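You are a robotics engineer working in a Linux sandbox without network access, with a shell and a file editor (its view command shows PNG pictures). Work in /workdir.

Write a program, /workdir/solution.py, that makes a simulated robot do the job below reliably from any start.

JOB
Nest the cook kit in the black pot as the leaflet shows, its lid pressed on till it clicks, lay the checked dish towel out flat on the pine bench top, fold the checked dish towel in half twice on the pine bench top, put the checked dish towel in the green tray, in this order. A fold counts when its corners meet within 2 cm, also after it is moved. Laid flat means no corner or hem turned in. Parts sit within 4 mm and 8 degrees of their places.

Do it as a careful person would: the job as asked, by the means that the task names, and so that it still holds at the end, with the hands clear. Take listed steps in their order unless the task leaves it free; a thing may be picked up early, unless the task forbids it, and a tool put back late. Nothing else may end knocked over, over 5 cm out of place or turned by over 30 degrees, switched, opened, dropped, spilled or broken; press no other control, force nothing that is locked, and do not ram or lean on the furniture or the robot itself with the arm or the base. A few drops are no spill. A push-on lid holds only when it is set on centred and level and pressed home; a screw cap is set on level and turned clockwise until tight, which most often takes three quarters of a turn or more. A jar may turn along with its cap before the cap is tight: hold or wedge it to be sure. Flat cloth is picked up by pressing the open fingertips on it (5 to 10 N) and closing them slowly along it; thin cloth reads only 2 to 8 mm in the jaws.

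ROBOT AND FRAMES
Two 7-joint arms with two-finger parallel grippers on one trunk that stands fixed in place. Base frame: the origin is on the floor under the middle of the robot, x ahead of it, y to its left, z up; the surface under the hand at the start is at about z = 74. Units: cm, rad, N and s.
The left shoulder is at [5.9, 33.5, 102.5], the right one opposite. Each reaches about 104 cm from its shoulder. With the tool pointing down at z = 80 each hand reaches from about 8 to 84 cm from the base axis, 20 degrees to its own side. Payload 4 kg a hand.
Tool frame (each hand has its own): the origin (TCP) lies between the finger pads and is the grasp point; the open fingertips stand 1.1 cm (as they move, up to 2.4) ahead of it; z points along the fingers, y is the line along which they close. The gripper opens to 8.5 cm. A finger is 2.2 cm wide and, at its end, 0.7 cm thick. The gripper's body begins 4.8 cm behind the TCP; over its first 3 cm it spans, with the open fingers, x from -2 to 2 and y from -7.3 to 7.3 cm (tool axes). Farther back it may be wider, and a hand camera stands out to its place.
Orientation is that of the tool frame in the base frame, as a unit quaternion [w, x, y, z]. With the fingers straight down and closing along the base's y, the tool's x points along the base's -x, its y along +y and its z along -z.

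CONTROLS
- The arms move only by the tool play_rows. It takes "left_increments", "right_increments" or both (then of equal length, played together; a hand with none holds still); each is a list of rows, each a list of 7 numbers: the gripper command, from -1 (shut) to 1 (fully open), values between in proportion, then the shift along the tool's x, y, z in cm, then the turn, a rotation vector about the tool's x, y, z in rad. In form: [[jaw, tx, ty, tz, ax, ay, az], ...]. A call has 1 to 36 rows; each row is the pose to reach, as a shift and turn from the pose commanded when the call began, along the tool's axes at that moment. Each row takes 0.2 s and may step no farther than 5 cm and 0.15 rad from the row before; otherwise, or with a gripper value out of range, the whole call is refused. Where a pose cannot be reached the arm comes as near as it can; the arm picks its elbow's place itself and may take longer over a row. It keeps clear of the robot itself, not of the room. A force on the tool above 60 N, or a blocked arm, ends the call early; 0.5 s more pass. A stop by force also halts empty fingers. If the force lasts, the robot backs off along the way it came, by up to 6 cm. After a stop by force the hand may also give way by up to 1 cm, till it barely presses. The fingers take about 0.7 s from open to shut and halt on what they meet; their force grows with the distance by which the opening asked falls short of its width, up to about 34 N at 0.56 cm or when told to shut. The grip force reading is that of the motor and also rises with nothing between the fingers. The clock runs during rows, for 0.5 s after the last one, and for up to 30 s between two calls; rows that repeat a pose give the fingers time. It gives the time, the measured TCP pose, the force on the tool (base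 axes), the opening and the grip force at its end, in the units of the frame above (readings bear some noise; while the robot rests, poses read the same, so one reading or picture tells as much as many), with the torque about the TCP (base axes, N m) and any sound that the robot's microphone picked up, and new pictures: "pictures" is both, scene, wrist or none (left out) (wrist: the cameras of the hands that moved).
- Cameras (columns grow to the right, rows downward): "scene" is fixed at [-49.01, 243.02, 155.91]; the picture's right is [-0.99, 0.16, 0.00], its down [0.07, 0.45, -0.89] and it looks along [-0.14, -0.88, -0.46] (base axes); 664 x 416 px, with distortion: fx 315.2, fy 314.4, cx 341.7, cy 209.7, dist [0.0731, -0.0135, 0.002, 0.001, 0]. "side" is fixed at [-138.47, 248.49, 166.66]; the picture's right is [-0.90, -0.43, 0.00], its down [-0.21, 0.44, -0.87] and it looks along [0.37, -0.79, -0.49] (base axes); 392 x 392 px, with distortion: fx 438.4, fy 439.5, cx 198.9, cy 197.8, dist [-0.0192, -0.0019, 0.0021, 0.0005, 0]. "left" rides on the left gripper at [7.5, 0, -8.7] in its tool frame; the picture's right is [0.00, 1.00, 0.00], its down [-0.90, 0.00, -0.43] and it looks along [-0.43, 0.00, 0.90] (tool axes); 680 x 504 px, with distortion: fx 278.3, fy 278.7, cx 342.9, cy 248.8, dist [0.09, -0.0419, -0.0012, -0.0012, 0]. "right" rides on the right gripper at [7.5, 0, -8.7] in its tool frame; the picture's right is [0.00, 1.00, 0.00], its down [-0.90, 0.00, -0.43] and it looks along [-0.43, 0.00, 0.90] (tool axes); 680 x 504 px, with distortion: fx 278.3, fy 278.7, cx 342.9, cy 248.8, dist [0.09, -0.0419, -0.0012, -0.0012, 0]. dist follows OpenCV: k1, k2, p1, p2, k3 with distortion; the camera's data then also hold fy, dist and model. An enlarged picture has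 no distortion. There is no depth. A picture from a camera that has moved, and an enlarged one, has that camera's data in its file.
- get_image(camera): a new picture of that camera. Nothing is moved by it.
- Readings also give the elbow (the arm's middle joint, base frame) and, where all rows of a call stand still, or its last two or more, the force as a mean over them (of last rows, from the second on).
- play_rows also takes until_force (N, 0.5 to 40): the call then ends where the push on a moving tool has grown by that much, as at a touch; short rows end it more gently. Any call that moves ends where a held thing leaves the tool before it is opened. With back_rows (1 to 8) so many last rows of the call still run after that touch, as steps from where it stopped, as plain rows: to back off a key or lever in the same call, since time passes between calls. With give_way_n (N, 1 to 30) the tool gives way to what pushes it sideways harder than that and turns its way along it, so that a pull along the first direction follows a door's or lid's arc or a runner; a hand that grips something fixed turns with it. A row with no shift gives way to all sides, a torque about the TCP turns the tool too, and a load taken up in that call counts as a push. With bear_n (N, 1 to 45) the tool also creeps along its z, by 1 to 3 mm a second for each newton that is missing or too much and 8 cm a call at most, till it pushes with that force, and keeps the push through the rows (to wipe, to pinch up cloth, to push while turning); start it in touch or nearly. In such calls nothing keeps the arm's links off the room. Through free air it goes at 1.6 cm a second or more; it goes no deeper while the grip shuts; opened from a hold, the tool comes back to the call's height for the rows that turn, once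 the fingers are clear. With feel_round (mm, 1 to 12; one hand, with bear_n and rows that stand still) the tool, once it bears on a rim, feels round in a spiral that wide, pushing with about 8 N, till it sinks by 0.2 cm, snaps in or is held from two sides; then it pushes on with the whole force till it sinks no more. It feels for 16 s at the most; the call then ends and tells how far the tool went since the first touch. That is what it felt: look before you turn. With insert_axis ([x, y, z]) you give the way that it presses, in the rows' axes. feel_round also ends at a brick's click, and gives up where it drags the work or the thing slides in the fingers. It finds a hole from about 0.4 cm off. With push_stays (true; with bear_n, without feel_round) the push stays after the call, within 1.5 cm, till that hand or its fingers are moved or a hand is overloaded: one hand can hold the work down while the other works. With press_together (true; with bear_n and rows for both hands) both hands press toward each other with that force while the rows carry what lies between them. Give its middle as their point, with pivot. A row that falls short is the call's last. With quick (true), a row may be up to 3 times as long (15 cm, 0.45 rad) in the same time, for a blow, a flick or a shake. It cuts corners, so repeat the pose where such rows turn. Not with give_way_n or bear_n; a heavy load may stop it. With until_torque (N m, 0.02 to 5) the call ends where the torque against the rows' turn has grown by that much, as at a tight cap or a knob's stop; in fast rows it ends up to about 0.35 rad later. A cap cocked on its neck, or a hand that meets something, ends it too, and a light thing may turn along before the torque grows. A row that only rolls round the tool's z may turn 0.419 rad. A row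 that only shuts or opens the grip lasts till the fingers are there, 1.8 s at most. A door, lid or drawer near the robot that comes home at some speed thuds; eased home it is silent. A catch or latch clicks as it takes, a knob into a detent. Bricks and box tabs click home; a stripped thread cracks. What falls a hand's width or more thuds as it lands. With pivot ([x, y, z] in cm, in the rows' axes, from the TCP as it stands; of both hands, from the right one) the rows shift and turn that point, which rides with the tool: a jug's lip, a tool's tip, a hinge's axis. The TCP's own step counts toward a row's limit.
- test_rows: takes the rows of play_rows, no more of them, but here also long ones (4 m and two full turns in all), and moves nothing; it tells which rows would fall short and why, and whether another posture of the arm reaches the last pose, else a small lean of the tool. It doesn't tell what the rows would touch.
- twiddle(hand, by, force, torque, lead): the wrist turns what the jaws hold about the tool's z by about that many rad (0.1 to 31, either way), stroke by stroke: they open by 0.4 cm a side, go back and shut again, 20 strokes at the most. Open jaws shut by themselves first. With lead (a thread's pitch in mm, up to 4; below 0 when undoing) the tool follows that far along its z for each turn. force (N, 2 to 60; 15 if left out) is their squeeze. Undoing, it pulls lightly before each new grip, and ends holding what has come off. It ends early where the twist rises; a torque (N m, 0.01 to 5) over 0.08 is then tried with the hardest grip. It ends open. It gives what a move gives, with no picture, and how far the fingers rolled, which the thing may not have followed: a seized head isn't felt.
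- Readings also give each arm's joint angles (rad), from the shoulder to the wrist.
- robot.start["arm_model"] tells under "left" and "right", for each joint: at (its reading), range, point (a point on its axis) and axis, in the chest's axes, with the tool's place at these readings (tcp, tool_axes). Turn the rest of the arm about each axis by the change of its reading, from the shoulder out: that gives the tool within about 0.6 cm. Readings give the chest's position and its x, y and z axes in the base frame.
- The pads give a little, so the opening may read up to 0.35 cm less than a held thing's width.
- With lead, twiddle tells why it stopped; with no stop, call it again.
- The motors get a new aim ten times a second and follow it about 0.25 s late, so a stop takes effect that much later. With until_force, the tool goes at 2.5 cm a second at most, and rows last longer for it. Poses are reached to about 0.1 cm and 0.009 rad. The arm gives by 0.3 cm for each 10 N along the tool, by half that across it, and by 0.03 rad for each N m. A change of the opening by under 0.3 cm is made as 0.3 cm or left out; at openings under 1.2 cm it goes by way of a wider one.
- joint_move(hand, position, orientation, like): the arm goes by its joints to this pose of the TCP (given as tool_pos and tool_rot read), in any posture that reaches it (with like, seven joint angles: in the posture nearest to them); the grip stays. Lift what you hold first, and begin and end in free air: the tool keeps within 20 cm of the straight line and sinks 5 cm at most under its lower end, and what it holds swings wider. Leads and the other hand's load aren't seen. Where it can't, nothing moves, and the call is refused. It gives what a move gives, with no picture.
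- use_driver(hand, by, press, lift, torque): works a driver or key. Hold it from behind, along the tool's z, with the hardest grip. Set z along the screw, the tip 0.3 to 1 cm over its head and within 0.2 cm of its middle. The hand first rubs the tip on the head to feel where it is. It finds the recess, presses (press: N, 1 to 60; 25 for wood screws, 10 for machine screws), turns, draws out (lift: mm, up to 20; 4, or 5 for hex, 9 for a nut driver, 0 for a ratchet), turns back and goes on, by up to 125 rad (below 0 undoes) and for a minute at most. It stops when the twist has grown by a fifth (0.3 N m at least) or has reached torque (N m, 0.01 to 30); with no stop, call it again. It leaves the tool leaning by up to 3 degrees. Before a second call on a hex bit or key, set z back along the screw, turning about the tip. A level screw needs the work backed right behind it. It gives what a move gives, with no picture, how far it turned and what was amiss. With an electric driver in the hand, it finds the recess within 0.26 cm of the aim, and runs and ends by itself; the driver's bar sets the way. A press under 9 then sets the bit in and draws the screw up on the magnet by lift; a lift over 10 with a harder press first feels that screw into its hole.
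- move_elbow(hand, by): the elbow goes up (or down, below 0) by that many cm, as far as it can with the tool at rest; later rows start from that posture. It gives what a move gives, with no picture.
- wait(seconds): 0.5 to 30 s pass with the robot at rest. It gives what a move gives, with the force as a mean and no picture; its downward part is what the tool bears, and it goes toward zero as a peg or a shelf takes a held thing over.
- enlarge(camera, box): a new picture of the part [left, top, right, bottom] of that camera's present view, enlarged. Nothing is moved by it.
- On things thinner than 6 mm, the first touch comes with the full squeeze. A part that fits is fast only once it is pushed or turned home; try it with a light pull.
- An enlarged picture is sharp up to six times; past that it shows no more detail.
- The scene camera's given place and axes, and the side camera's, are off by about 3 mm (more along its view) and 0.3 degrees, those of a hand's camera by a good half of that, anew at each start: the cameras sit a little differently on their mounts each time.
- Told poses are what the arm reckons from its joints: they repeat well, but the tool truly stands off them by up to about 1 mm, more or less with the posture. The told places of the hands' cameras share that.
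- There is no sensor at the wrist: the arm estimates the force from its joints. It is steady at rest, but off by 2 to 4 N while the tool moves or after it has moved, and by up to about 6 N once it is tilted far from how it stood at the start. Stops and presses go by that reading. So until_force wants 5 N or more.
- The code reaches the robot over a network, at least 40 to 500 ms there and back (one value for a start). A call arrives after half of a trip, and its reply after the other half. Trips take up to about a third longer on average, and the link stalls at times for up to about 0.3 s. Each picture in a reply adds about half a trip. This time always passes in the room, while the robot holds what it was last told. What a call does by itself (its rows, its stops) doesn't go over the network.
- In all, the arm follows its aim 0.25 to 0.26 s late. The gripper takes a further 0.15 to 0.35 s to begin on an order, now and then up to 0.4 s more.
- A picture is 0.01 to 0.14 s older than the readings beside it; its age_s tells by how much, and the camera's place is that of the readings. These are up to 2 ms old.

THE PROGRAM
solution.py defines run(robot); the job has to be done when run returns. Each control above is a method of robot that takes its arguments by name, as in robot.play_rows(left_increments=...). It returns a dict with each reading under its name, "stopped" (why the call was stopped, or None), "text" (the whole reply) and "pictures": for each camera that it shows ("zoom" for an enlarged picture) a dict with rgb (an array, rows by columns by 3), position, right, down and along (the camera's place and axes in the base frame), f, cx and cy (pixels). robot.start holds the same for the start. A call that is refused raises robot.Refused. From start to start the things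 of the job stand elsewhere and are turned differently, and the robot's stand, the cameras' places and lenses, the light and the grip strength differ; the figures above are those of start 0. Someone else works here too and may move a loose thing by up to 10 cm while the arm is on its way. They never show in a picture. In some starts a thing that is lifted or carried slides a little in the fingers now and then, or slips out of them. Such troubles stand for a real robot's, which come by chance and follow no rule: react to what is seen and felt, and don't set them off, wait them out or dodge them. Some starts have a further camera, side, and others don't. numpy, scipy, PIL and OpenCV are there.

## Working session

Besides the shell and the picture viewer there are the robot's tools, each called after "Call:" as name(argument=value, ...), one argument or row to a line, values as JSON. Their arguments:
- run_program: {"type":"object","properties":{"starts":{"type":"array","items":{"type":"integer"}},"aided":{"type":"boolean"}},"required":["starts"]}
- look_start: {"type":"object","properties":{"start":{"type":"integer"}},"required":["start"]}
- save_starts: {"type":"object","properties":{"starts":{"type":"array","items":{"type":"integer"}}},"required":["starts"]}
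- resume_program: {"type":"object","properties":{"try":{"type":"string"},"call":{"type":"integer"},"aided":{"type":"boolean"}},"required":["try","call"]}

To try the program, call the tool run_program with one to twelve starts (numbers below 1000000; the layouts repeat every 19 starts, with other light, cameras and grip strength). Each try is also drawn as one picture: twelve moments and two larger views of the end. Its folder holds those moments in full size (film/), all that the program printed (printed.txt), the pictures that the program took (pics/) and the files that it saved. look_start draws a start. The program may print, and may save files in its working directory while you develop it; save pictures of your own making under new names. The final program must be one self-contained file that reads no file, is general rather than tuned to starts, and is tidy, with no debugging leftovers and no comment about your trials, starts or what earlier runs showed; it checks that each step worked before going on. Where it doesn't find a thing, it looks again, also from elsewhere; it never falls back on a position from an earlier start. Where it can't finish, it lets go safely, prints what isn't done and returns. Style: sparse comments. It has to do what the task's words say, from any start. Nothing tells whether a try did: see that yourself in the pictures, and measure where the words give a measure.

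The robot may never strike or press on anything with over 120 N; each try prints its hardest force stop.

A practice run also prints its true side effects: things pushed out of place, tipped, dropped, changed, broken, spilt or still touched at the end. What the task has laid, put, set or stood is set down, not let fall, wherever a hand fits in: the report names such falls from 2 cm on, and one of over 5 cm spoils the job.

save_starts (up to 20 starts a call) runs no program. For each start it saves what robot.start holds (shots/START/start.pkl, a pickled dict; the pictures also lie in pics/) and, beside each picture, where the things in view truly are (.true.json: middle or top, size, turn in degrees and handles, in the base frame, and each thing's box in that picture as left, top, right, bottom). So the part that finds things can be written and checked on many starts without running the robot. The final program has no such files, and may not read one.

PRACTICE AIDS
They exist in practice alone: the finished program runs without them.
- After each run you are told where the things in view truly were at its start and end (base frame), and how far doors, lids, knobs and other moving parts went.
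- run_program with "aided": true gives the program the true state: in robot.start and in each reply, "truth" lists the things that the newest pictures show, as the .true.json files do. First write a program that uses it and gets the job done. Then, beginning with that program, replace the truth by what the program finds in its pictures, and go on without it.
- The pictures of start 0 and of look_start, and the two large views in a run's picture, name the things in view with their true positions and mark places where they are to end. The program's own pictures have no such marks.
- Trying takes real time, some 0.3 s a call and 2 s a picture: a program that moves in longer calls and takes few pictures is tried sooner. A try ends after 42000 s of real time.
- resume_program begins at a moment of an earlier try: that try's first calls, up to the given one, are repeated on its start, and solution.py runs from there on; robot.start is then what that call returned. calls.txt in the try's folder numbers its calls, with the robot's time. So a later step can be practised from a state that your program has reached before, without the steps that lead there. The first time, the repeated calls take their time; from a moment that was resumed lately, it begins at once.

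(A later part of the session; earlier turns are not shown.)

View /workdir/v/o.png

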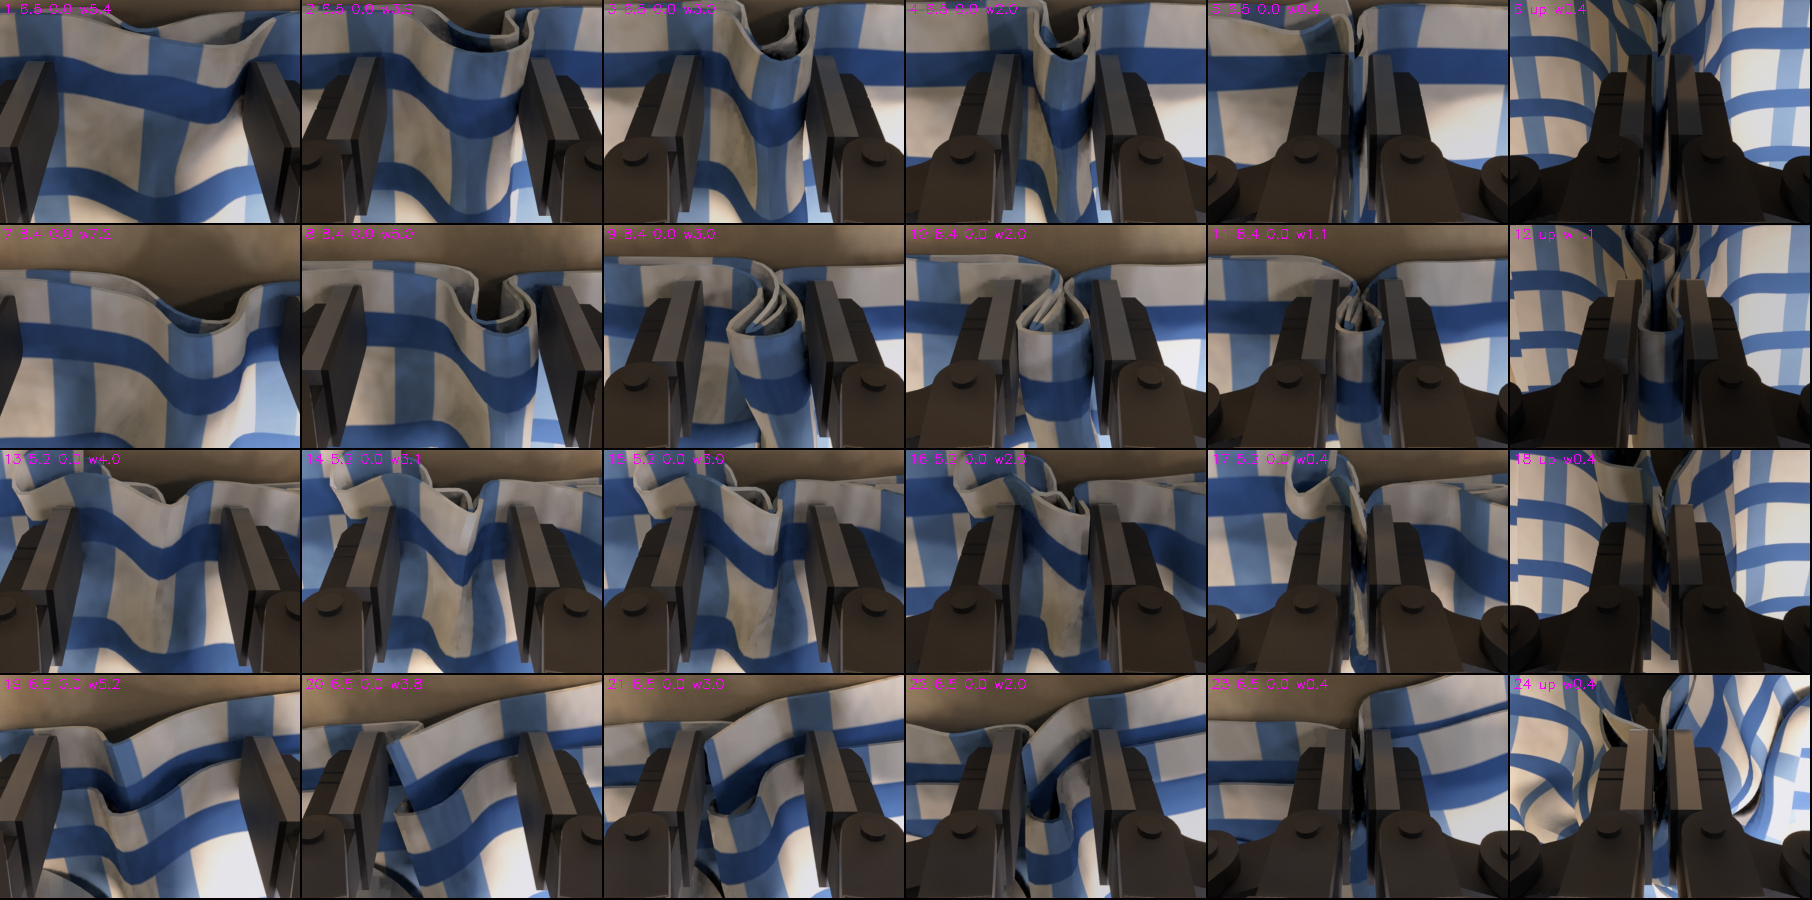

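```bash
cd /workdir && wc -l src/*.py dev/*.py && cat src/a_core.py src/e_hands.py
```

```text
   289 src/a_core.py
   125 src/b_see.py
   352 src/c_kit.py
   156 src/d_cloth.py
   134 src/e_hands.py
   114 src/f_bench.py
   350 src/g_towel.py
   241 dev/a_core_old.py
    32 dev/base0.py
   128 dev/dbg.py
    17 dev/keep.py
    13 dev/kitdata.py
     6 dev/lib.py
    64 dev/mock.py
    15 dev/mont.py
     7 dev/pics.py
     8 dev/raw.py
     7 dev/res.py
    30 dev/see.py
     9 dev/t.py
    38 dev/t_c1.py
    31 dev/t_c2.py
     7 dev/t_c3.py
    23 dev/t_c4.py
    23 dev/t_c5.py
    19 dev/t_e1.py
    20 dev/t_e2.py
    36 dev/t_e3.py
    25 dev/t_e4.py
    14 dev/t_e5.py
    14 dev/t_f2.py
    30 dev/t_f3.py
    10 dev/t_kit.py
    21 dev/t_pinch.py
    24 dev/tops.py
     6 dev/truth.py
   159 dev/xlib.py
     7 dev/zooms.py
  2604 total
"""Nest the cook kit, then flatten the dish towel, fold it twice and lay it in the tray."""
from collections import namedtuple
from itertools import permutations

import cv2
import numpy as np
from scipy import ndimage, optimize
from scipy.spatial.transform import Rotation

BENCH = 74.0
HANDS = ('left', 'right')
SIDE = {'left': 1.0, 'right': -1.0}
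SHOULDER = {hand: np.array([5.9, 33.5 * SIDE[hand], 102.5]) for hand in HANDS}
WRIST_LENGTH = 31.0
WRIST_RANGE = (25.4, 72.6)
CAMERA_OUT, CAMERA_BACK = 7.5, 8.7
OPEN = 8.5
DOWN = np.diag([-1.0, 1.0, -1.0])


class Failed(Exception):
    """A step cannot be finished."""


# ---------------------------------------------------------------- geometry

def vec(*values):
    return np.array(values, float)


def at(xy, z):
    return vec(xy[0], xy[1], z)


def norm(v):
    return float(np.linalg.norm(v))


def unit(v):
    return np.asarray(v, float) / max(norm(v), 1e-9)


def heading(angle):
    return vec(np.cos(angle), np.sin(angle))


def angle_of(v):
    return float(np.arctan2(v[1], v[0]))


def across(v):
    return vec(-v[1], v[0])


def wrap(angle, near=0.0, period=2 * np.pi):
    return near + (angle - near + period / 2) % period - period / 2


def tip_ahead(gap):
    """How far the fingertips stand ahead of the TCP at this opening."""
    return np.sqrt(5.75 ** 2 - (gap / 2 - 0.57) ** 2) - 3.32


class Pose(namedtuple('Pose', 'p yaw gap lean', defaults=[(0.0, 0.0)])):
    """TCP place, turn about the vertical, opening, and the way the fingers lean (rad).

    At yaw 0 the fingers close along y and the camera stands out toward -x.
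    """

    @property
    def matrix(self):
        tilt = Rotation.from_rotvec([self.lean[1], -self.lean[0], 0.0])
        return (tilt * Rotation.from_euler('z', self.yaw)).as_matrix() @ DOWN

    def but(self, **changes):
        return self._replace(**changes)

    def shifted(self, x=0.0, y=0.0, z=0.0):
        return self.but(p=self.p + vec(x, y, z))

    def blend(self, other, t):
        return Pose(self.p + (other.p - self.p) * t, self.yaw + (other.yaw - self.yaw) * t, other.gap,
                    np.add(self.lean, np.subtract(other.lean, self.lean) * t))


def easy_yaw(hand, xy):
    """The yaw in the middle of the wrist's range: the camera points away from the shoulder."""
    return angle_of(np.subtract(xy[:2], SHOULDER[hand][:2])) + np.pi * SIDE[hand]


def unwound(hand, pose):
    return pose.but(yaw=wrap(pose.yaw, easy_yaw(hand, pose.p)))


def twist(hand, xy, yaw):
    return abs(wrap(yaw - easy_yaw(hand, xy)))


def wrist_distance(hand, pose):
    return norm(pose.p - pose.matrix[:, 2] * WRIST_LENGTH - SHOULDER[hand])


def within_reach(hand, pose, limit=0.9):
    """The pose with the least further lean that the arm can reach."""
    outward = unit((pose.p - SHOULDER[hand])[:2])
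    way = outward if wrist_distance(hand, pose) > WRIST_RANGE[1] else -outward
    for lean in np.arange(0.0, limit, 0.02):
        leaned = pose.but(lean=np.add(pose.lean, way * lean))
        if WRIST_RANGE[0] <= wrist_distance(hand, leaned) <= WRIST_RANGE[1]:
            break
    return leaned


def camera_pose(hand, xy, height, yaw, gap=OPEN):
    """The pose that puts the hand's camera at this place, looking down."""
    pose = Pose(at(xy, height), yaw, gap)
    for _ in range(3):
        pose = pose.but(p=at(xy, height) - pose.matrix @ vec(CAMERA_OUT, 0.0, -CAMERA_BACK))
        pose = within_reach(hand, pose.but(lean=(0.0, 0.0)))
    return pose


def aimed_pose(hand, target, height, yaw=np.pi):
    """The pose that has this place on the bench in the middle of the camera's free view."""
    xy = vec(*target[:2])
    for _ in range(8):
        pose = camera_pose(hand, xy, height, yaw)
        ray = pose.matrix @ vec(-0.155, 0.0, 1.0)
        xy += 0.5 * (target[:2] - xy - ray[:2] * (BENCH - height) / ray[2])
    return pose


# ---------------------------------------------------------------- pictures

class View:
    """A picture with its camera."""

    def __init__(self, picture, correction=(0.0, 0.0, 0.0)):
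        self.rgb = np.asarray(picture['rgb'], np.float32)
        self.origin = np.asarray(picture['position'], float) + correction
        self.axes = np.array([picture['right'], picture['down'], picture['along']], float)
        self.focal = vec(picture['f'], picture.get('fy', picture['f']))
        self.centre = vec(picture['cx'], picture['cy'])
        self.dist = np.asarray(picture.get('dist', np.zeros(5)), float)

    def project(self, points):
        local = (np.asarray(points, float) - self.origin) @ self.axes.T
        depth = np.maximum(local[..., 2], 1e-3)
        x, y = local[..., 0] / depth, local[..., 1] / depth
        r2 = x * x + y * y
        k1, k2, p1, p2, k3 = self.dist
        radial = 1 + r2 * (k1 + r2 * (k2 + r2 * k3))
        u = x * radial + 2 * p1 * x * y + p2 * (r2 + 2 * x * x)
        v = y * radial + p1 * (r2 + 2 * y * y) + 2 * p2 * x * y
        pixels = np.stack([u, v], -1) * self.focal + self.centre
        pixels[r2 > 2.2] = -1e4
        return pixels

    def sample(self, points):
        """Colours at a 2-D array of points, and which of them the picture holds."""
        pixels = self.project(points).astype(np.float32)
        height, width = self.rgb.shape[:2]
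        seen = (pixels >= 1).all(-1) & (pixels[..., 0] < width - 2) & (pixels[..., 1] < height - 2)
        colours = cv2.remap(self.rgb, pixels[..., 0], pixels[..., 1], cv2.INTER_LINEAR,
                            borderMode=cv2.BORDER_REPLICATE)
        return colours, seen

    def past_fingers(self, points, gap=0.0):
        """Which of the points lie in the part of the picture that the fingers leave free."""
        column, row = np.moveaxis((self.project(points) - self.centre) / self.focal, -1, 0)
        return (row < 0.13) | (row < 0.55) & (abs(column) < 0.04 * (gap - 0.8))


# ---------------------------------------------------------------- the arms

class Arms:
    def __init__(self, robot):
        self.robot = robot
        self.last = robot.start
        self.gap = {hand: OPEN for hand in HANDS}
        self.mount = {hand: np.zeros(3) for hand in HANDS}
        self.sounds = []

    def note(self, reply):
        self.last = reply
        self.sounds += [line for line in reply['text'].splitlines() if line.startswith('heard')]
        return reply['stopped']

    def matrix(self, hand):
        w, x, y, z = self.last[hand + '_tool_rot']
        return Rotation.from_quat([x, y, z, w]).as_matrix()

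    def pose(self, hand):
        matrix = self.matrix(hand)
        lean = unit(matrix[:2, 2]) * np.arccos(np.clip(-matrix[2, 2], -1, 1))
        upright = Rotation.from_rotvec([-lean[1], lean[0], 0.0]).as_matrix() @ matrix
        yaw = np.arctan2(-upright[0, 1], upright[1, 1])
        return unwound(hand, Pose(vec(*self.last[hand + '_tool_pos']), yaw, self.gap[hand], lean))

    def width(self, hand):
        return self.last[hand + '_finger_gap']

    def squeeze(self, hand):
        return self.last[hand + '_grip_force']

    def force(self, hand):
        return vec(*self.last[hand + '_force'])

    def rows(self, hand, poses):
        p, matrix = self.pose(hand).p, self.matrix(hand)
        return [[float(np.clip(2 * pose.gap / OPEN - 1, -1, 1)), *map(float, matrix.T @ (pose.p - p)),
                 *map(float, Rotation.from_matrix(matrix.T @ pose.matrix).as_rotvec())] for pose in poses]

    def paths(self, legs, step, turn_step=0.13):
        """Rows along straight legs, each a {hand: pose}."""
        here = {hand: self.pose(hand) for hand in legs[0]}
        paths = {hand: [] for hand in here}
        for leg in legs:
            leg = {hand: unwound(hand, goal) for hand, goal in leg.items()}
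            count = 1
            for hand, goal in leg.items():
                turn = abs(goal.yaw - here[hand].yaw) + norm(np.subtract(goal.lean, here[hand].lean))
                count = max(count, int(np.ceil(max(norm(goal.p - here[hand].p) / step, turn / turn_step))))
            for hand, goal in leg.items():
                paths[hand] += [here[hand].blend(goal, (i + 1) / count) for i in range(count)]
                here[hand] = goal
        return paths

    def play(self, paths, **options):
        """Run equally long lists of poses; returns why they were stopped, or None."""
        while any(paths.values()):
            paths = self.paths([{hand: path[i] for hand, path in paths.items()}
                                for i in range(len(next(iter(paths.values()))))], 4.9, 0.148)
            part = {hand: path[:21] for hand, path in paths.items()}
            paths = {hand: path[21:] for hand, path in paths.items()}
            stopped = self.note(self.robot.play_rows(
                **{hand + '_increments': self.rows(hand, path) for hand, path in part.items()}, **options))
            self.gap.update({hand: path[-1].gap for hand, path in part.items()})
            if stopped:
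                return stopped
            if 'out of reach' in self.last['text'] and any(
                    norm(self.pose(hand).p - path[-1].p) > 1.5 for hand, path in part.items()):
                return 'out of reach'
        return None

    def both(self, *legs, step=4.0, **options):
        return self.play(self.paths(legs, step), **options)

    def move(self, hand, *poses, step=4.0, **options):
        return self.both(*[{hand: pose} for pose in poses], step=step, **options)

    def jaws(self, hands, gaps, **options):
        rows = [[float(np.clip(2 * gap / OPEN - 1, -1, 1))] + [0.0] * 6 for gap in gaps]
        self.gap.update({hand: gaps[-1] for hand in hands})
        return self.note(self.robot.play_rows(**{hand + '_increments': rows for hand in hands}, **options))

    def travel(self, hand, goal, height, **options):
        """Up to the height, across, and down to the goal."""
        here = self.pose(hand)
        poses = [within_reach(hand, goal.but(p=at(goal.p, max(height, goal.p[2]))))]
        if here.p[2] < height - 0.5:
            poses.insert(0, within_reach(hand, here.but(p=at(here.p, height))))
        if goal.p[2] < height - 0.01:
            poses.append(within_reach(hand, goal))
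        return self.move(hand, *poses, **options)

    def settle(self, hand, goal):
        """Take out what a move left over."""
        if norm(goal.p - self.pose(hand).p) > 0.07:
            self.move(hand, goal)

    def pause(self, seconds):
        self.note(self.robot.wait(seconds=seconds))

    def square_up(self, hand, pose):
        """Go to a pose in free air by the joints, with the elbow up and the wrist unwound."""
        pose = unwound(hand, pose)
        easy = easy_yaw(hand, pose.p)
        like = [-SIDE[hand] * wrap(easy - np.pi), 0.4, 0.0, 1.5, 0.0, 1.3, SIDE[hand] * (easy - pose.yaw)]
        x, y, z, w = map(float, Rotation.from_matrix(pose.matrix).as_quat())
        self.note(self.robot.joint_move(hand=hand, position=pose.p.tolist(), orientation=[w, x, y, z],
                                        like=[float(angle) for angle in like]))

    def look(self, hand, box=None):
        if box is None:
            picture = self.robot.get_image(camera=hand)['pictures'][hand]
        else:
            picture = self.robot.enlarge(camera=hand, box=[int(v) for v in box])['pictures']['zoom']
        return View(picture, self.matrix(hand) @ self.mount[hand])


# ---------------------------------------------------------------- handling cloth

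# Two pinches on a level line: its middle, its direction from the right hand to the left, its length,
# and how far the hands turn outward on the way to it.
Line = namedtuple('Line', 'middle angle span toe', defaults=[0.0])


class Upset(Exception):
    """The cloth has moved, was missed or has slipped."""


def tip_pose(hand, tip, yaw, gap, lean=(0.0, 0.0)):
    """The pose that has the fingertips at this place, leaning further if it must to reach."""
    pose = Pose(tip, yaw, gap, lean)
    for _ in range(2):
        pose = within_reach(hand, pose.but(p=tip - pose.matrix[:, 2] * tip_ahead(gap), lean=lean))
    return pose.but(p=tip - pose.matrix[:, 2] * tip_ahead(gap))


def pinch_pose(hand, place, yaw, gap, obstacles, slack=0.7, lean=0.0):
    """The nearest pose to this one that keeps both fingertips level on the bench; None if there is none."""
    choices = [(more, turn) for more in np.arange(-12, 13) * 0.05 for turn in np.linspace(-slack, slack, 15)]
    for more, turn in sorted(choices, key=lambda pair: abs(pair[0]) + abs(pair[1])):
        pose = Pose(at(place, BENCH + 0.2), yaw + turn, gap, (lean + more) * heading(yaw + turn))
        pose = pose.but(p=pose.p + vec(0, 0, 1.1 * abs(np.sin(lean + more))) - pose.matrix[:, 2] * tip_ahead(gap))
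        if WRIST_RANGE[0] <= wrist_distance(hand, pose) <= WRIST_RANGE[1] and clearance(pose, obstacles) > 0.8:
            return pose
    return None


def least_twisted(hand, angle, stations):
    """This angle or its opposite, whichever winds the wrist less at the stations (place, turn by then)."""
    return min((angle, angle + np.pi), key=lambda yaw: max(twist(hand, xy, yaw + turn) for xy, turn in stations))


class Fingers:
    """Pinches, carries and lays cloth."""

    def __init__(self, arms):
        self.arms = arms

    def tip(self, hand):
        pose = self.arms.pose(hand)
        return pose.p + pose.matrix[:, 2] * tip_ahead(self.arms.width(hand))

    def holding(self, hand):
        return self.arms.gap[hand] == 0 and self.arms.width(hand) > 0.08

    def stroke(self, hands, gap, press, rows, anchor=(0.0, 0.0)):
        """Open or close steadily with the fingertips pressed on the bench; the finger toward `anchor` stays put."""
        paths = {}
        for hand in hands:
            here = self.arms.pose(hand)
            paths[hand] = [here.but(p=here.p - here.matrix[:, 2] * (tip_ahead(now) - tip_ahead(here.gap))
                                    + at(anchor, 0) * (here.gap - now) / 2, gap=now)
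                           for now in [*np.linspace(here.gap, gap, rows + 1)[1:], gap]]
        self.arms.play(paths, bear_n=press)
        self.arms.gap.update(dict.fromkeys(hands, gap))

    def pinch(self, poses, press, anchor):
        """Press the open fingertips on the cloth and close them along it; returns the hands that hold."""
        arms, hands = self.arms, list(poses)
        arms.both({hand: within_reach(hand, pose.shifted(z=3)) for hand, pose in poses.items()})
        arms.both({hand: pose.shifted(z=0.2) for hand, pose in poses.items()}, step=0.5, until_force=12)
        arms.play({hand: [arms.pose(hand).but(gap=pose.gap)] * 7 for hand, pose in poses.items()}, bear_n=press)
        self.stroke(hands, 0.0, press, 10, anchor)
        arms.both({hand: arms.pose(hand).shifted(z=0.4) for hand in hands})
        for _ in range(4):
            log('  pinched', *['%s %.2f/%.0f' % (hand[0], arms.width(hand), arms.squeeze(hand)) for hand in hands])
            weak = [hand for hand in hands if self.holding(hand) and (arms.squeeze(hand) < 15 or arms.width(hand) > 0.62)]
            if not weak:
                break
            arms.jaws(weak, [max(arms.width(hand) for hand in weak) + 0.4, 0.0, 0.0])
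        return [hand for hand in hands if self.holding(hand)]

    def spread(self, hands, gap, wipes=None):
        """Let go on the bench, smoothing out what was pinched up, and lift the hands."""
        arms = self.arms
        arms.jaws(hands, [0.0] * 4, bear_n=3)
        self.stroke(hands, gap, 3, 6)
        if wipes:
            arms.both({hand: arms.pose(hand).shifted(*wipes[hand]) for hand in hands}, step=0.5, bear_n=3)
        self.withdraw(hands)

    def withdraw(self, hands, rise=9.0):
        self.arms.both({hand: within_reach(hand, self.arms.pose(hand).shifted(z=rise)) for hand in hands}, step=2.5)

    def line(self):
        left, right = self.tip('left'), self.tip('right')
        return Line((left + right) / 2, wrap(angle_of(left - right), np.pi / 2), norm((left - right)[:2]))

    def check(self, hands, stopped):
        if not all(self.holding(hand) for hand in hands) or stopped and 'force on the tool changed' not in stopped:
            raise Upset(stopped)

    def lead(self, hand, *tips, turn=0.0, step=4.0):
        """Move one pinch through these places."""
        yaw = self.arms.pose(hand).yaw + turn
        self.check([hand], self.arms.move(hand, *[tip_pose(hand, tip, yaw, 0.0) for tip in tips], step=step))

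    def carry(self, *lines, step=3.0, **options):
        """Move both pinches through these lines; the hands turn with the line."""
        here = self.line()
        start = {hand: self.arms.pose(hand) for hand in HANDS}
        turns = {hand: start[hand].yaw - here.angle for hand in HANDS}
        slope = self.tip('left')[2] - here.middle[2]
        paths = {hand: [] for hand in HANDS}
        for goal in lines:
            swing = abs(goal.angle - here.angle)
            length = norm(goal.middle - here.middle) + (swing * here.span + abs(goal.span - here.span)) / 2
            count = int(np.ceil(max((length + abs(slope)) / step, (swing + abs(goal.toe - here.toe)) / 0.09, 1)))
            for t in np.arange(1, count + 1) / count:
                middle, angle, span, toe = (a + (b - a) * t for a, b in zip(here, goal))
                for hand in HANDS:
                    tip = middle + SIDE[hand] * at(heading(angle) * span / 2, slope * (1 - t))
                    yaw = angle + turns[hand] + SIDE[hand] * toe
                    paths[hand].append(tip_pose(hand, tip, yaw, 0.0, self.splay(hand, angle, span)))
            here, slope = goal, 0.0
        stopped = self.arms.play(paths, **options)
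        self.check(HANDS, stopped)
        return stopped

    @staticmethod
    def splay(hand, angle, span):
        """The lean that keeps two hands apart when their pinches are close."""
        return -SIDE[hand] * heading(angle) * 0.2 * ramp(span, 24, 19)

    def stretch(self, limit):
        """Draw the hands apart until the cloth between them is taut; returns their distance."""
        if self.carry(self.line()._replace(span=limit), step=0.5, until_force=7):
            self.carry(self.line()._replace(span=self.line().span - 0.9))
        return self.line().span
```

```bash
cd /workdir && cat src/g_towel.py
```

```text
# ---------------------------------------------------------------- the towel

# A pinch: where, the way its ridge runs, the opening, the hand's places and turns later on
# (None: the camera points against the ridge's way), how far it may turn to fit, and its lean along the ridge.
Pinch = namedtuple('Pinch', 'place ridge gap stations slack lean', defaults=[(), 0.7, 0.0])


class Towel:
    INSET = 3.0

    def __init__(self, arms, bench):
        self.arms, self.bench, self.fingers = arms, bench, Fingers(arms)
        self.place = bench.place
        self.random = np.random.default_rng(0)
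        self.calibrated = False
        self.layers = 1
        self.obstacles = [(bench.pot, LID.radius, BOARD + LID.seat + 1.0), (bench.pot, 1.5, BOARD + 10.0)]

    # ------------------------------------------------------------ looking

    def cloth(self, hand, view, around=None):
        low, high = (self.place(-4, LANE + 10), self.place(56, -6)) if around is None else (around - 9, around + 9)
        return Cloth(view, self.bench.pine.setdefault(hand, pine_colour(view)), low, high, self.arms.width(hand),
                     BENCH + 0.25 * self.layers)

    def park(self):
        self.arms.travel('left', within_reach('left', Pose(at(self.place(14, -18), 104), 2.4, OPEN)), 96)

    def look(self, target=None, height=130):
        """The towel from above, with both hands free."""
        self.park()
        target = self.place(25, 24) if target is None else target
        cloth = self.cloth('right', self.bench.look('right', target, height))
        towel(TAG[0])
        return cloth

    def calibrate(self, hand, place):
        """Find a camera's mounting error from two opposite views of the flat towel."""
        views = []
        for turn in (-np.pi / 2, np.pi / 2):
            self.arms.travel(hand, within_reach(hand, Pose(at(place, BENCH + 11), easy_yaw(hand, place) + turn, OPEN)), 85)
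            views.append(self.cloth(hand, self.arms.look(hand), place))
        shift = views[1].shift_from(views[0], place)
        if shift is not None and norm(shift) < 1.2:
            self.arms.mount[hand] -= self.arms.matrix(hand).T @ at(shift / 2, 0)

    def in_lane(self, places, margin=2.5):
        out, right = (np.asarray(places) - self.place(0, 0)).T * vec(1, -1).reshape(2, *[1] * (np.ndim(places) - 1))
        return (out > margin - 0.5) & (out < 50 - margin) & (right > margin) & (right < LANE - margin)

    # ------------------------------------------------------------ taking hold

    def pose_for(self, hand, pinch):
        yaw = pinch.ridge
        if pinch.stations is not None:
            yaw = least_twisted(hand, yaw, [(pinch.place, 0.0), *pinch.stations])
        lean = pinch.lean * np.cos(yaw - pinch.ridge)
        return pinch_pose(hand, pinch.place, yaw, pinch.gap, self.obstacles, pinch.slack, lean)

    def take(self, cloth, pinches, flat=True, anchor=(0.0, 0.0)):
        """Pinch the cloth as it was seen; raises Upset if it has moved meanwhile or will not be held."""
        arms = self.arms
        poses = {hand: self.pose_for(hand, pinch) for hand, pinch in pinches.items()}
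        if any(pose is None for pose in poses.values()):
            raise Upset('out of reach')
        arms.both(*[{hand: within_reach(hand, pose.shifted(z=rise)) for hand, pose in poses.items()} for rise in (16, 8)])
        for hand, pinch in pinches.items():
            near = self.cloth(hand, arms.look(hand), pinch.place)
            shift = near.shift_from(cloth, pinch.place) if flat else np.zeros(2)
            if shift is None or near.grid.read(widened(near.grid, near.mask, 1.5), pinch.place[None])[0] < 0.5:
                raise Upset('moved')
            poses[hand] = poses[hand].shifted(*shift)
        aimed(poses)
        for attempt in range(3):
            for hand in self.fingers.pinch(poses, 9 + attempt, anchor):
                del poses[hand]
            if not poses:
                return
            gap = max(pose.gap for pose in poses.values())
            self.fingers.spread(list(poses), gap)
            poses = {hand: pose.but(gap=gap + 0.6) for hand, pose in poses.items()}
        raise Upset('missed')

    def corner_pinch(self, corner, stations=()):
        inward = unit(corner.hems[0] + corner.hems[1])
        return Pinch(corner.tip + self.INSET * inward, angle_of(inward), 4.0, stations)

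    def tip_pinch(self, cloth, outward, stations=()):
        """A pinch at the cloth's farthest tip this way."""
        points = cloth.points[self.in_lane(cloth.points, 1.0)]
        if len(points) < 200:
            raise Upset('not in view')
        tip = points[np.argmax(points @ outward)]
        inward = unit(points[np.linalg.norm(points - tip, axis=1) < 7].mean(0) - tip)
        return Pinch(tip + 2.6 * inward, angle_of(inward), 5.0, stations)

    def put_down(self):
        """Lay whatever is still held in the lane, and free both hands."""
        arms, fingers = self.arms, self.fingers
        holders = [hand for hand in HANDS if fingers.holding(hand)]
        if holders and max(fingers.tip(hand)[2] for hand in holders) < BENCH + 2:
            fingers.spread(holders, 4.0)
            holders = []
        for hand in HANDS:
            if hand not in holders[-1:]:
                arms.jaws([hand], [OPEN])
                arms.travel(hand, within_reach(hand, Pose(at(self.place(18, 26 - 44 * SIDE[hand]), 108), np.pi, OPEN)), 96)
        for hand in holders[-1:]:
            start, end = self.place(24, 26 + 10 * SIDE[hand]), self.place(18, 26 - 16 * SIDE[hand])
            yaw = arms.pose(hand).yaw
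            tips = at(fingers.tip(hand), 116), at(start, 122), at(end, BENCH + 8), at(end, BENCH + 2)
            for tip in tips:
                arms.move(hand, tip_pose(hand, tip, yaw, 0.0))
            arms.jaws([hand], [5.0] * 2)
            fingers.withdraw([hand], 14)

    # ------------------------------------------------------------ laying it flat

    def hand_over(self, holder):
        """Trail the hanging towel across the bench, take its last tip with the other hand, and stretch it."""
        arms, fingers, side = self.arms, self.fingers, SIDE[holder]
        other = HANDS[holder == 'left']
        arms.travel(other, within_reach(other, Pose(at(self.place(22, 24 + 40 * side), 112), np.pi, OPEN)), 96)
        start, end = self.place(15, 24 + 8 * side), self.place(15, 23 - 39 * side)
        turn = wrap(np.pi / 2 - arms.pose(holder).yaw, 0.0, np.pi)
        if twist(holder, end, arms.pose(holder).yaw + turn) > 2.5:
            turn = 0.0
        fingers.lead(holder, at(fingers.tip(holder) * 0.5 + at(start, 0) * 0.5, 108), at(start, 127), turn=turn)
        arms.pause(0.8)
        fingers.lead(holder, at((start + end) / 2, 103), at(end, 96), step=2.5)
        TAG[0] = 'tip'
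        cloth = self.cloth(other, self.bench.look(other, self.place(16, 26), 108))
        towel('tip')
        self.take(cloth, {other: self.tip_pinch(cloth, vec(0, -side))}, flat=False)
        fingers.carry(Line(at(self.place(20, 25.5), 108), np.pi / 2, 27.0))
        return fingers.stretch(norm(SIZE) - 6.5)

    def shake_out(self, cloth):
        """From any heap: get two opposite corners, then two neighbouring ones, and lay the towel by those."""
        arms, fingers = self.arms, self.fingers
        corners = [corner for corner in cloth.corners() if self.in_lane(corner.tip) and corner.flaw < 0.15]
        pinches = [self.corner_pinch(corner) for corner in corners]
        pinches += [self.tip_pinch(cloth, heading(angle)) for angle in np.pi / 2 + self.random.normal(0, 0.4) + np.arange(6)]
        pinches = [pinch for pinch in pinches if self.pose_for('left', pinch) is not None]
        if not pinches:
            raise Upset('out of reach')
        arms.travel('right', within_reach('right', Pose(at(self.place(22, 64), 112), np.pi, OPEN)), 96)
        self.take(cloth, {'left': pinches[0]}, flat=False)
        for holder in ('left', 'right', 'left'):
            span = self.hand_over(holder)
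            log('span', span); towel('stretched')
            if span > 45:
                break
            fingers.carry(fingers.line()._replace(span=26.0))
            arms.jaws([holder], [5.0] * 2)
        else:
            raise Upset('tangled')
        fingers.carry(Line(at(self.place(40, 25.5), 107), np.pi / 2, span - 0.5))
        arms.pause(0.8)
        fingers.carry(*[Line(at(self.place(out, 25.5), z), np.pi / 2, span - 0.5) for out, z in ((22, 87), (7, 79))], step=2.5)
        arms.jaws(['left'], [5.0] * 2)
        fingers.withdraw(['left'], 14)
        TAG[0] = 'tips'
        cloth = self.cloth('left', self.bench.look('left', self.place(26, 24), 112))
        towel('tips')
        held, stations = fingers.tip('right')[:2], [(self.place(0, 6), 0.7), (self.place(36, 6), 0.7)]
        corners = [corner for corner in cloth.corners() if corner.tip[0] > held[0] + 12 and self.in_lane(corner.tip)]
        log('  tips', [c.flaw for c in corners])
        if corners:
            corner = min(corners, key=lambda c: c.flaw - 0.004 * norm(c.tip - held))
            pinch, hem = self.corner_pinch(corner, stations), np.argmax(np.array(corner.hems) @ (held - corner.tip))
        else:
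            pinch = self.tip_pinch(cloth, vec(1, 0.2), stations)
            hem = int(norm(pinch.place - held) > 35)
        self.take(cloth, {'left': pinch}, flat=bool(corners))
        self.lay(hem, 1)

    def lay(self, hem, way):
        """Hang the towel from the held hem and draw it onto the bench, away from the robot (way 1) or toward it."""
        fingers = self.fingers
        right, depth = 5.3 + SIZE[hem] / 2, SIZE[1 - hem]

        def line(out, rise, span, toe=0.0):
            return Line(at(self.place(out, right), BENCH + rise), np.pi / 2, span, toe * way)

        fingers.carry(line(24, depth - 6, min(fingers.line().span, SIZE[hem] - 9)))
        span = fingers.stretch(SIZE[hem] - 6.3)
        style = pick('style', ['plain', 'toe', 'back'])
        log('  lay', hem, way, span, style)
        if way > 0:
            end = depth + 1 - 4.0 * (hem == 0)
            fingers.carry(line(12, depth + 2, span), line(-4, depth + 2, span), line(-4, depth - 7, span))
        else:
            end = 6.0
            fingers.carry(line(36, depth + 2, span), line(48, depth + 1, span))
            self.arms.pause(1.0)
        toe = 0.3 * (style == 'toe')
        if style == 'back':
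            fingers.carry(line(end - 9 * way, 8, span), line(end + 0.5 * way, 3.5, span), line(end - 1.2 * way, 0.6, span + 0.3), step=2.0)
        else:
            fingers.carry(line(end - 11 * way, 8, span, toe), line(end - 2 * way, 2, span, toe), line(end, 0.6, span + 0.3, toe), step=2.0)
        fingers.spread(HANDS, 4.3, {hand: ((2.5 + 0.8 * (style == 'back')) * way, 2.2 * SIDE[hand]) for hand in HANDS})
        laid(hem, way, style)

    def best_hem(self, corners):
        """The two neighbouring corners to lay the towel by: (hem, way, pinches), or None."""
        options = []
        for a, b in permutations(corners, 2):
            for hem in (0, 1):
                along, length = unit(b.tip - a.tip), norm(b.tip - a.tip)
                inward = a.hems[1 - hem] + b.hems[1 - hem]
                if min(a.hems[hem] @ along, -b.hems[hem] @ along) < 0.8 or norm(inward) < 1.4 \
                        or not 0.72 < length / SIZE[hem] < 1.06:
                    continue
                way, turn = np.sign(across(along) @ -inward), wrap(np.pi / 2 - angle_of(-along))
                stations = [(self.place(out, 6), turn) for out in (0, 40)], [(self.place(out, 38), turn) for out in (0, 40)]
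                pinches = {hand: self.corner_pinch(*pair) for hand, pair in zip(HANDS, zip((a, b), stations))}
                if abs(turn) < (2.0 if way > 0 else 1.0) and all(
                        self.in_lane(pinch.place, 2.0) and self.pose_for(hand, pinch) for hand, pinch in pinches.items()):
                    cost = a.flaw + b.flaw + 0.03 * abs(turn) + 0.25 * (way < 0) - 0.03 * hem + self.random.normal(0, 0.02)
                    options.append((cost, hem, way, pinches))
        return min(options, key=lambda option: option[0])[1:] if options else None

    def lies_flat(self, cloth, lattice, tries):
        if lattice.shape[:2] != tuple(CHECKS):
            return False
        flaws = [corner.flaw for corner in sheet_corners(lattice, cloth.corners())]
        faults = np.isnan(lattice[..., 0]).sum() + 2 * cloth.short_stubs(lattice)
        log('  faults', faults, cloth.short_stubs(lattice), flaws)
        return faults <= 3 and max(flaws) < min(0.16 + 0.01 * tries, 0.23)

    def lay_out(self, cloth, lattice, tries):
        corners = cloth.corners()
        if lattice.shape[:2] == tuple(CHECKS):
            corners = sheet_corners(lattice, corners)
        choice = self.best_hem(corners) if tries % 5 < 4 and np.isfinite(lattice[..., 0]).sum() > 50 else None
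        if choice:
            self.take(cloth, choice[2])
            self.lay(*choice[:2])
        else:
            self.shake_out(cloth)

    # ------------------------------------------------------------ folding

    def take_crease(self, cloth, ends, gap, anchor=(0.0, 0.0)):
        """Pinch the two ends of a line, both ridges along it."""
        left, right = sorted(ends, key=lambda end: -end @ heading(0.75 * np.pi))
        ridge, span = angle_of(left - right), norm(left - right)
        self.take(cloth, {hand: Pinch(end, ridge, gap, None, 0.15, float(self.fingers.splay(hand, 0.0, span)[0]))
                          for hand, end in zip(HANDS, (left, right))}, anchor=anchor)

    def draw_on(self, y, depth, edge, end):
        """Lift the held crease, and draw what hangs from it over an edge (x, z) until it lies at the end (x, z)."""
        arms, fingers = self.arms, self.fingers
        here = fingers.line()
        closeups(arms)

        def line(x, z):
            return Line(vec(x, y, z), np.pi / 2, here.span)

        high = edge[1] + depth + 2
        lifted = here._replace(middle=at(here.middle, high))
        fingers.carry(lifted, line(edge[0] + 12, high), line(edge[0] - 3, high), step=2.5)
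        arms.pause(0.8)
        folds('hang')
        fingers.carry(line(edge[0] - 3, high - 7), line(end[0] - 7, edge[1] + 4), line(end[0] - 1, end[1] + 1.5),
                      line(end[0], end[1] + 0.8), step=1.5)
        folds('laid')
        arms.jaws(HANDS, [2.0] * 2)
        arms.both({hand: arms.pose(hand).shifted(x=2.6) for hand in HANDS}, step=0.7)
        fingers.withdraw(HANDS)

    def fold(self, cloth, ends, gap, y, depth):
        """Fold along the line between the ends."""
        self.take_crease(cloth, ends, gap)
        self.draw_on(y, depth, (self.bench.edge, BENCH), (self.bench.edge + depth + 6, BENCH))

    def fold_first(self, cloth, lattice):
        TAG[0] = 'fold1'
        ends = [sheet_fit(lattice, (column, 5))[0] for column in (0, 8)]
        if not self.calibrated:
            self.calibrated = True
            for hand in HANDS[::-1]:
                self.calibrate(hand, self.place(18, 26 - 12 * SIDE[hand]))
                self.fingers.withdraw([hand], 12)
                self.arms.travel(hand, within_reach(hand, Pose(at(self.place(18, 26 - 26 * SIDE[hand]), 100), np.pi, OPEN)), 96)
            log('mounts', self.arms.mount['left'], self.arms.mount['right'])
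        self.fold(cloth, ends, pick('gap1', [4.0, 4.8]), min(self.bench.board - 24, -14), SIZE[1] / 2)
        self.layers = 2

    def fold_second(self, cloth, lattice):
        TAG[0] = 'fold2'
        if lattice[4, -1, 0] < lattice[4, 0, 0]:
            lattice = lattice[:, ::-1]
        ends = [sheet_fit(lattice, (4, row))[0] for row in (0.05, 4.45)]
        self.fold(cloth, ends, pick('gap2', [5.0, 6.0]), min(self.bench.board - 14.5, -6), SIZE[0] / 2)
        self.layers = 4

    def halved(self, cloth, lattice):
        folds('fold1'); log('  outline', cloth.outline()[2])
        return lattice.shape[0] == 9 and lattice.shape[1] in (5, 6)

    def quartered(self, cloth):
        folds('fold2'); log('  outline', cloth.outline()[2])
        return abs(cloth.outline()[2] - SIZE / 2).max() < 4

    # ------------------------------------------------------------ into the tray

    def stow(self, cloth):
        TAG[0] = 'stow'
        middle, onward, (depth, width) = cloth.outline()
        tray = self.bench.tray
        gap, inset, hold = pick('stow', [(4.0, 1.2, 1.0), (5.0, 1.8, 1.0), (4.0, 1.4, 0.0)])
        crease = middle + onward * (depth / 2 - inset)
        ends = [crease + side * across(onward) * (width / 2 - 2.2) for side in (1, -1)]
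        self.take_crease(cloth, ends, gap, -onward * hold)
        self.draw_on(tray.centre[1], depth, (tray.centre[0] - TRAY_SIDE / 2, TRAY_RIM), (tray.centre[0] + 7.0, TRAY_FLOOR))

    def run(self):
        self.park()
        self.bench.bring_tray(LANE)
        tries = 0
        for _ in range(40):
            TAG[0] = 'state'
            cloth = self.look() if self.layers == 1 else self.look(self.place(18, 22), 118)
            lattice = cloth.lattice()
            log('  sees', lattice.shape[:2], np.isfinite(lattice[..., 0]).sum())
            try:
                if self.layers == 4 and self.quartered(cloth):
                    self.bench.bring_tray(self.bench.board - cloth.points[:, 1].min() + 3.5)
                    self.stow(self.look(cloth.outline()[0], 112))
                    self.look(self.bench.tray.centre, 112); folds('stowed')
                    self.bench.return_tray()
                    self.look(self.bench.tray.centre, 112); folds('final')
                    return
                elif self.layers == 2 and self.halved(cloth, lattice):
                    self.fold_second(cloth, lattice)
                elif self.lies_flat(cloth, lattice, tries):
                    self.fold_first(cloth, lattice)
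                else:
                    self.layers = 1
                    tries += 1
                    if tries > 7: break
                    self.lay_out(cloth, lattice, tries - 1)
            except Upset as upset:
                log('UPSET', upset)
                self.put_down()
        raise Failed('the towel is not folded')
```

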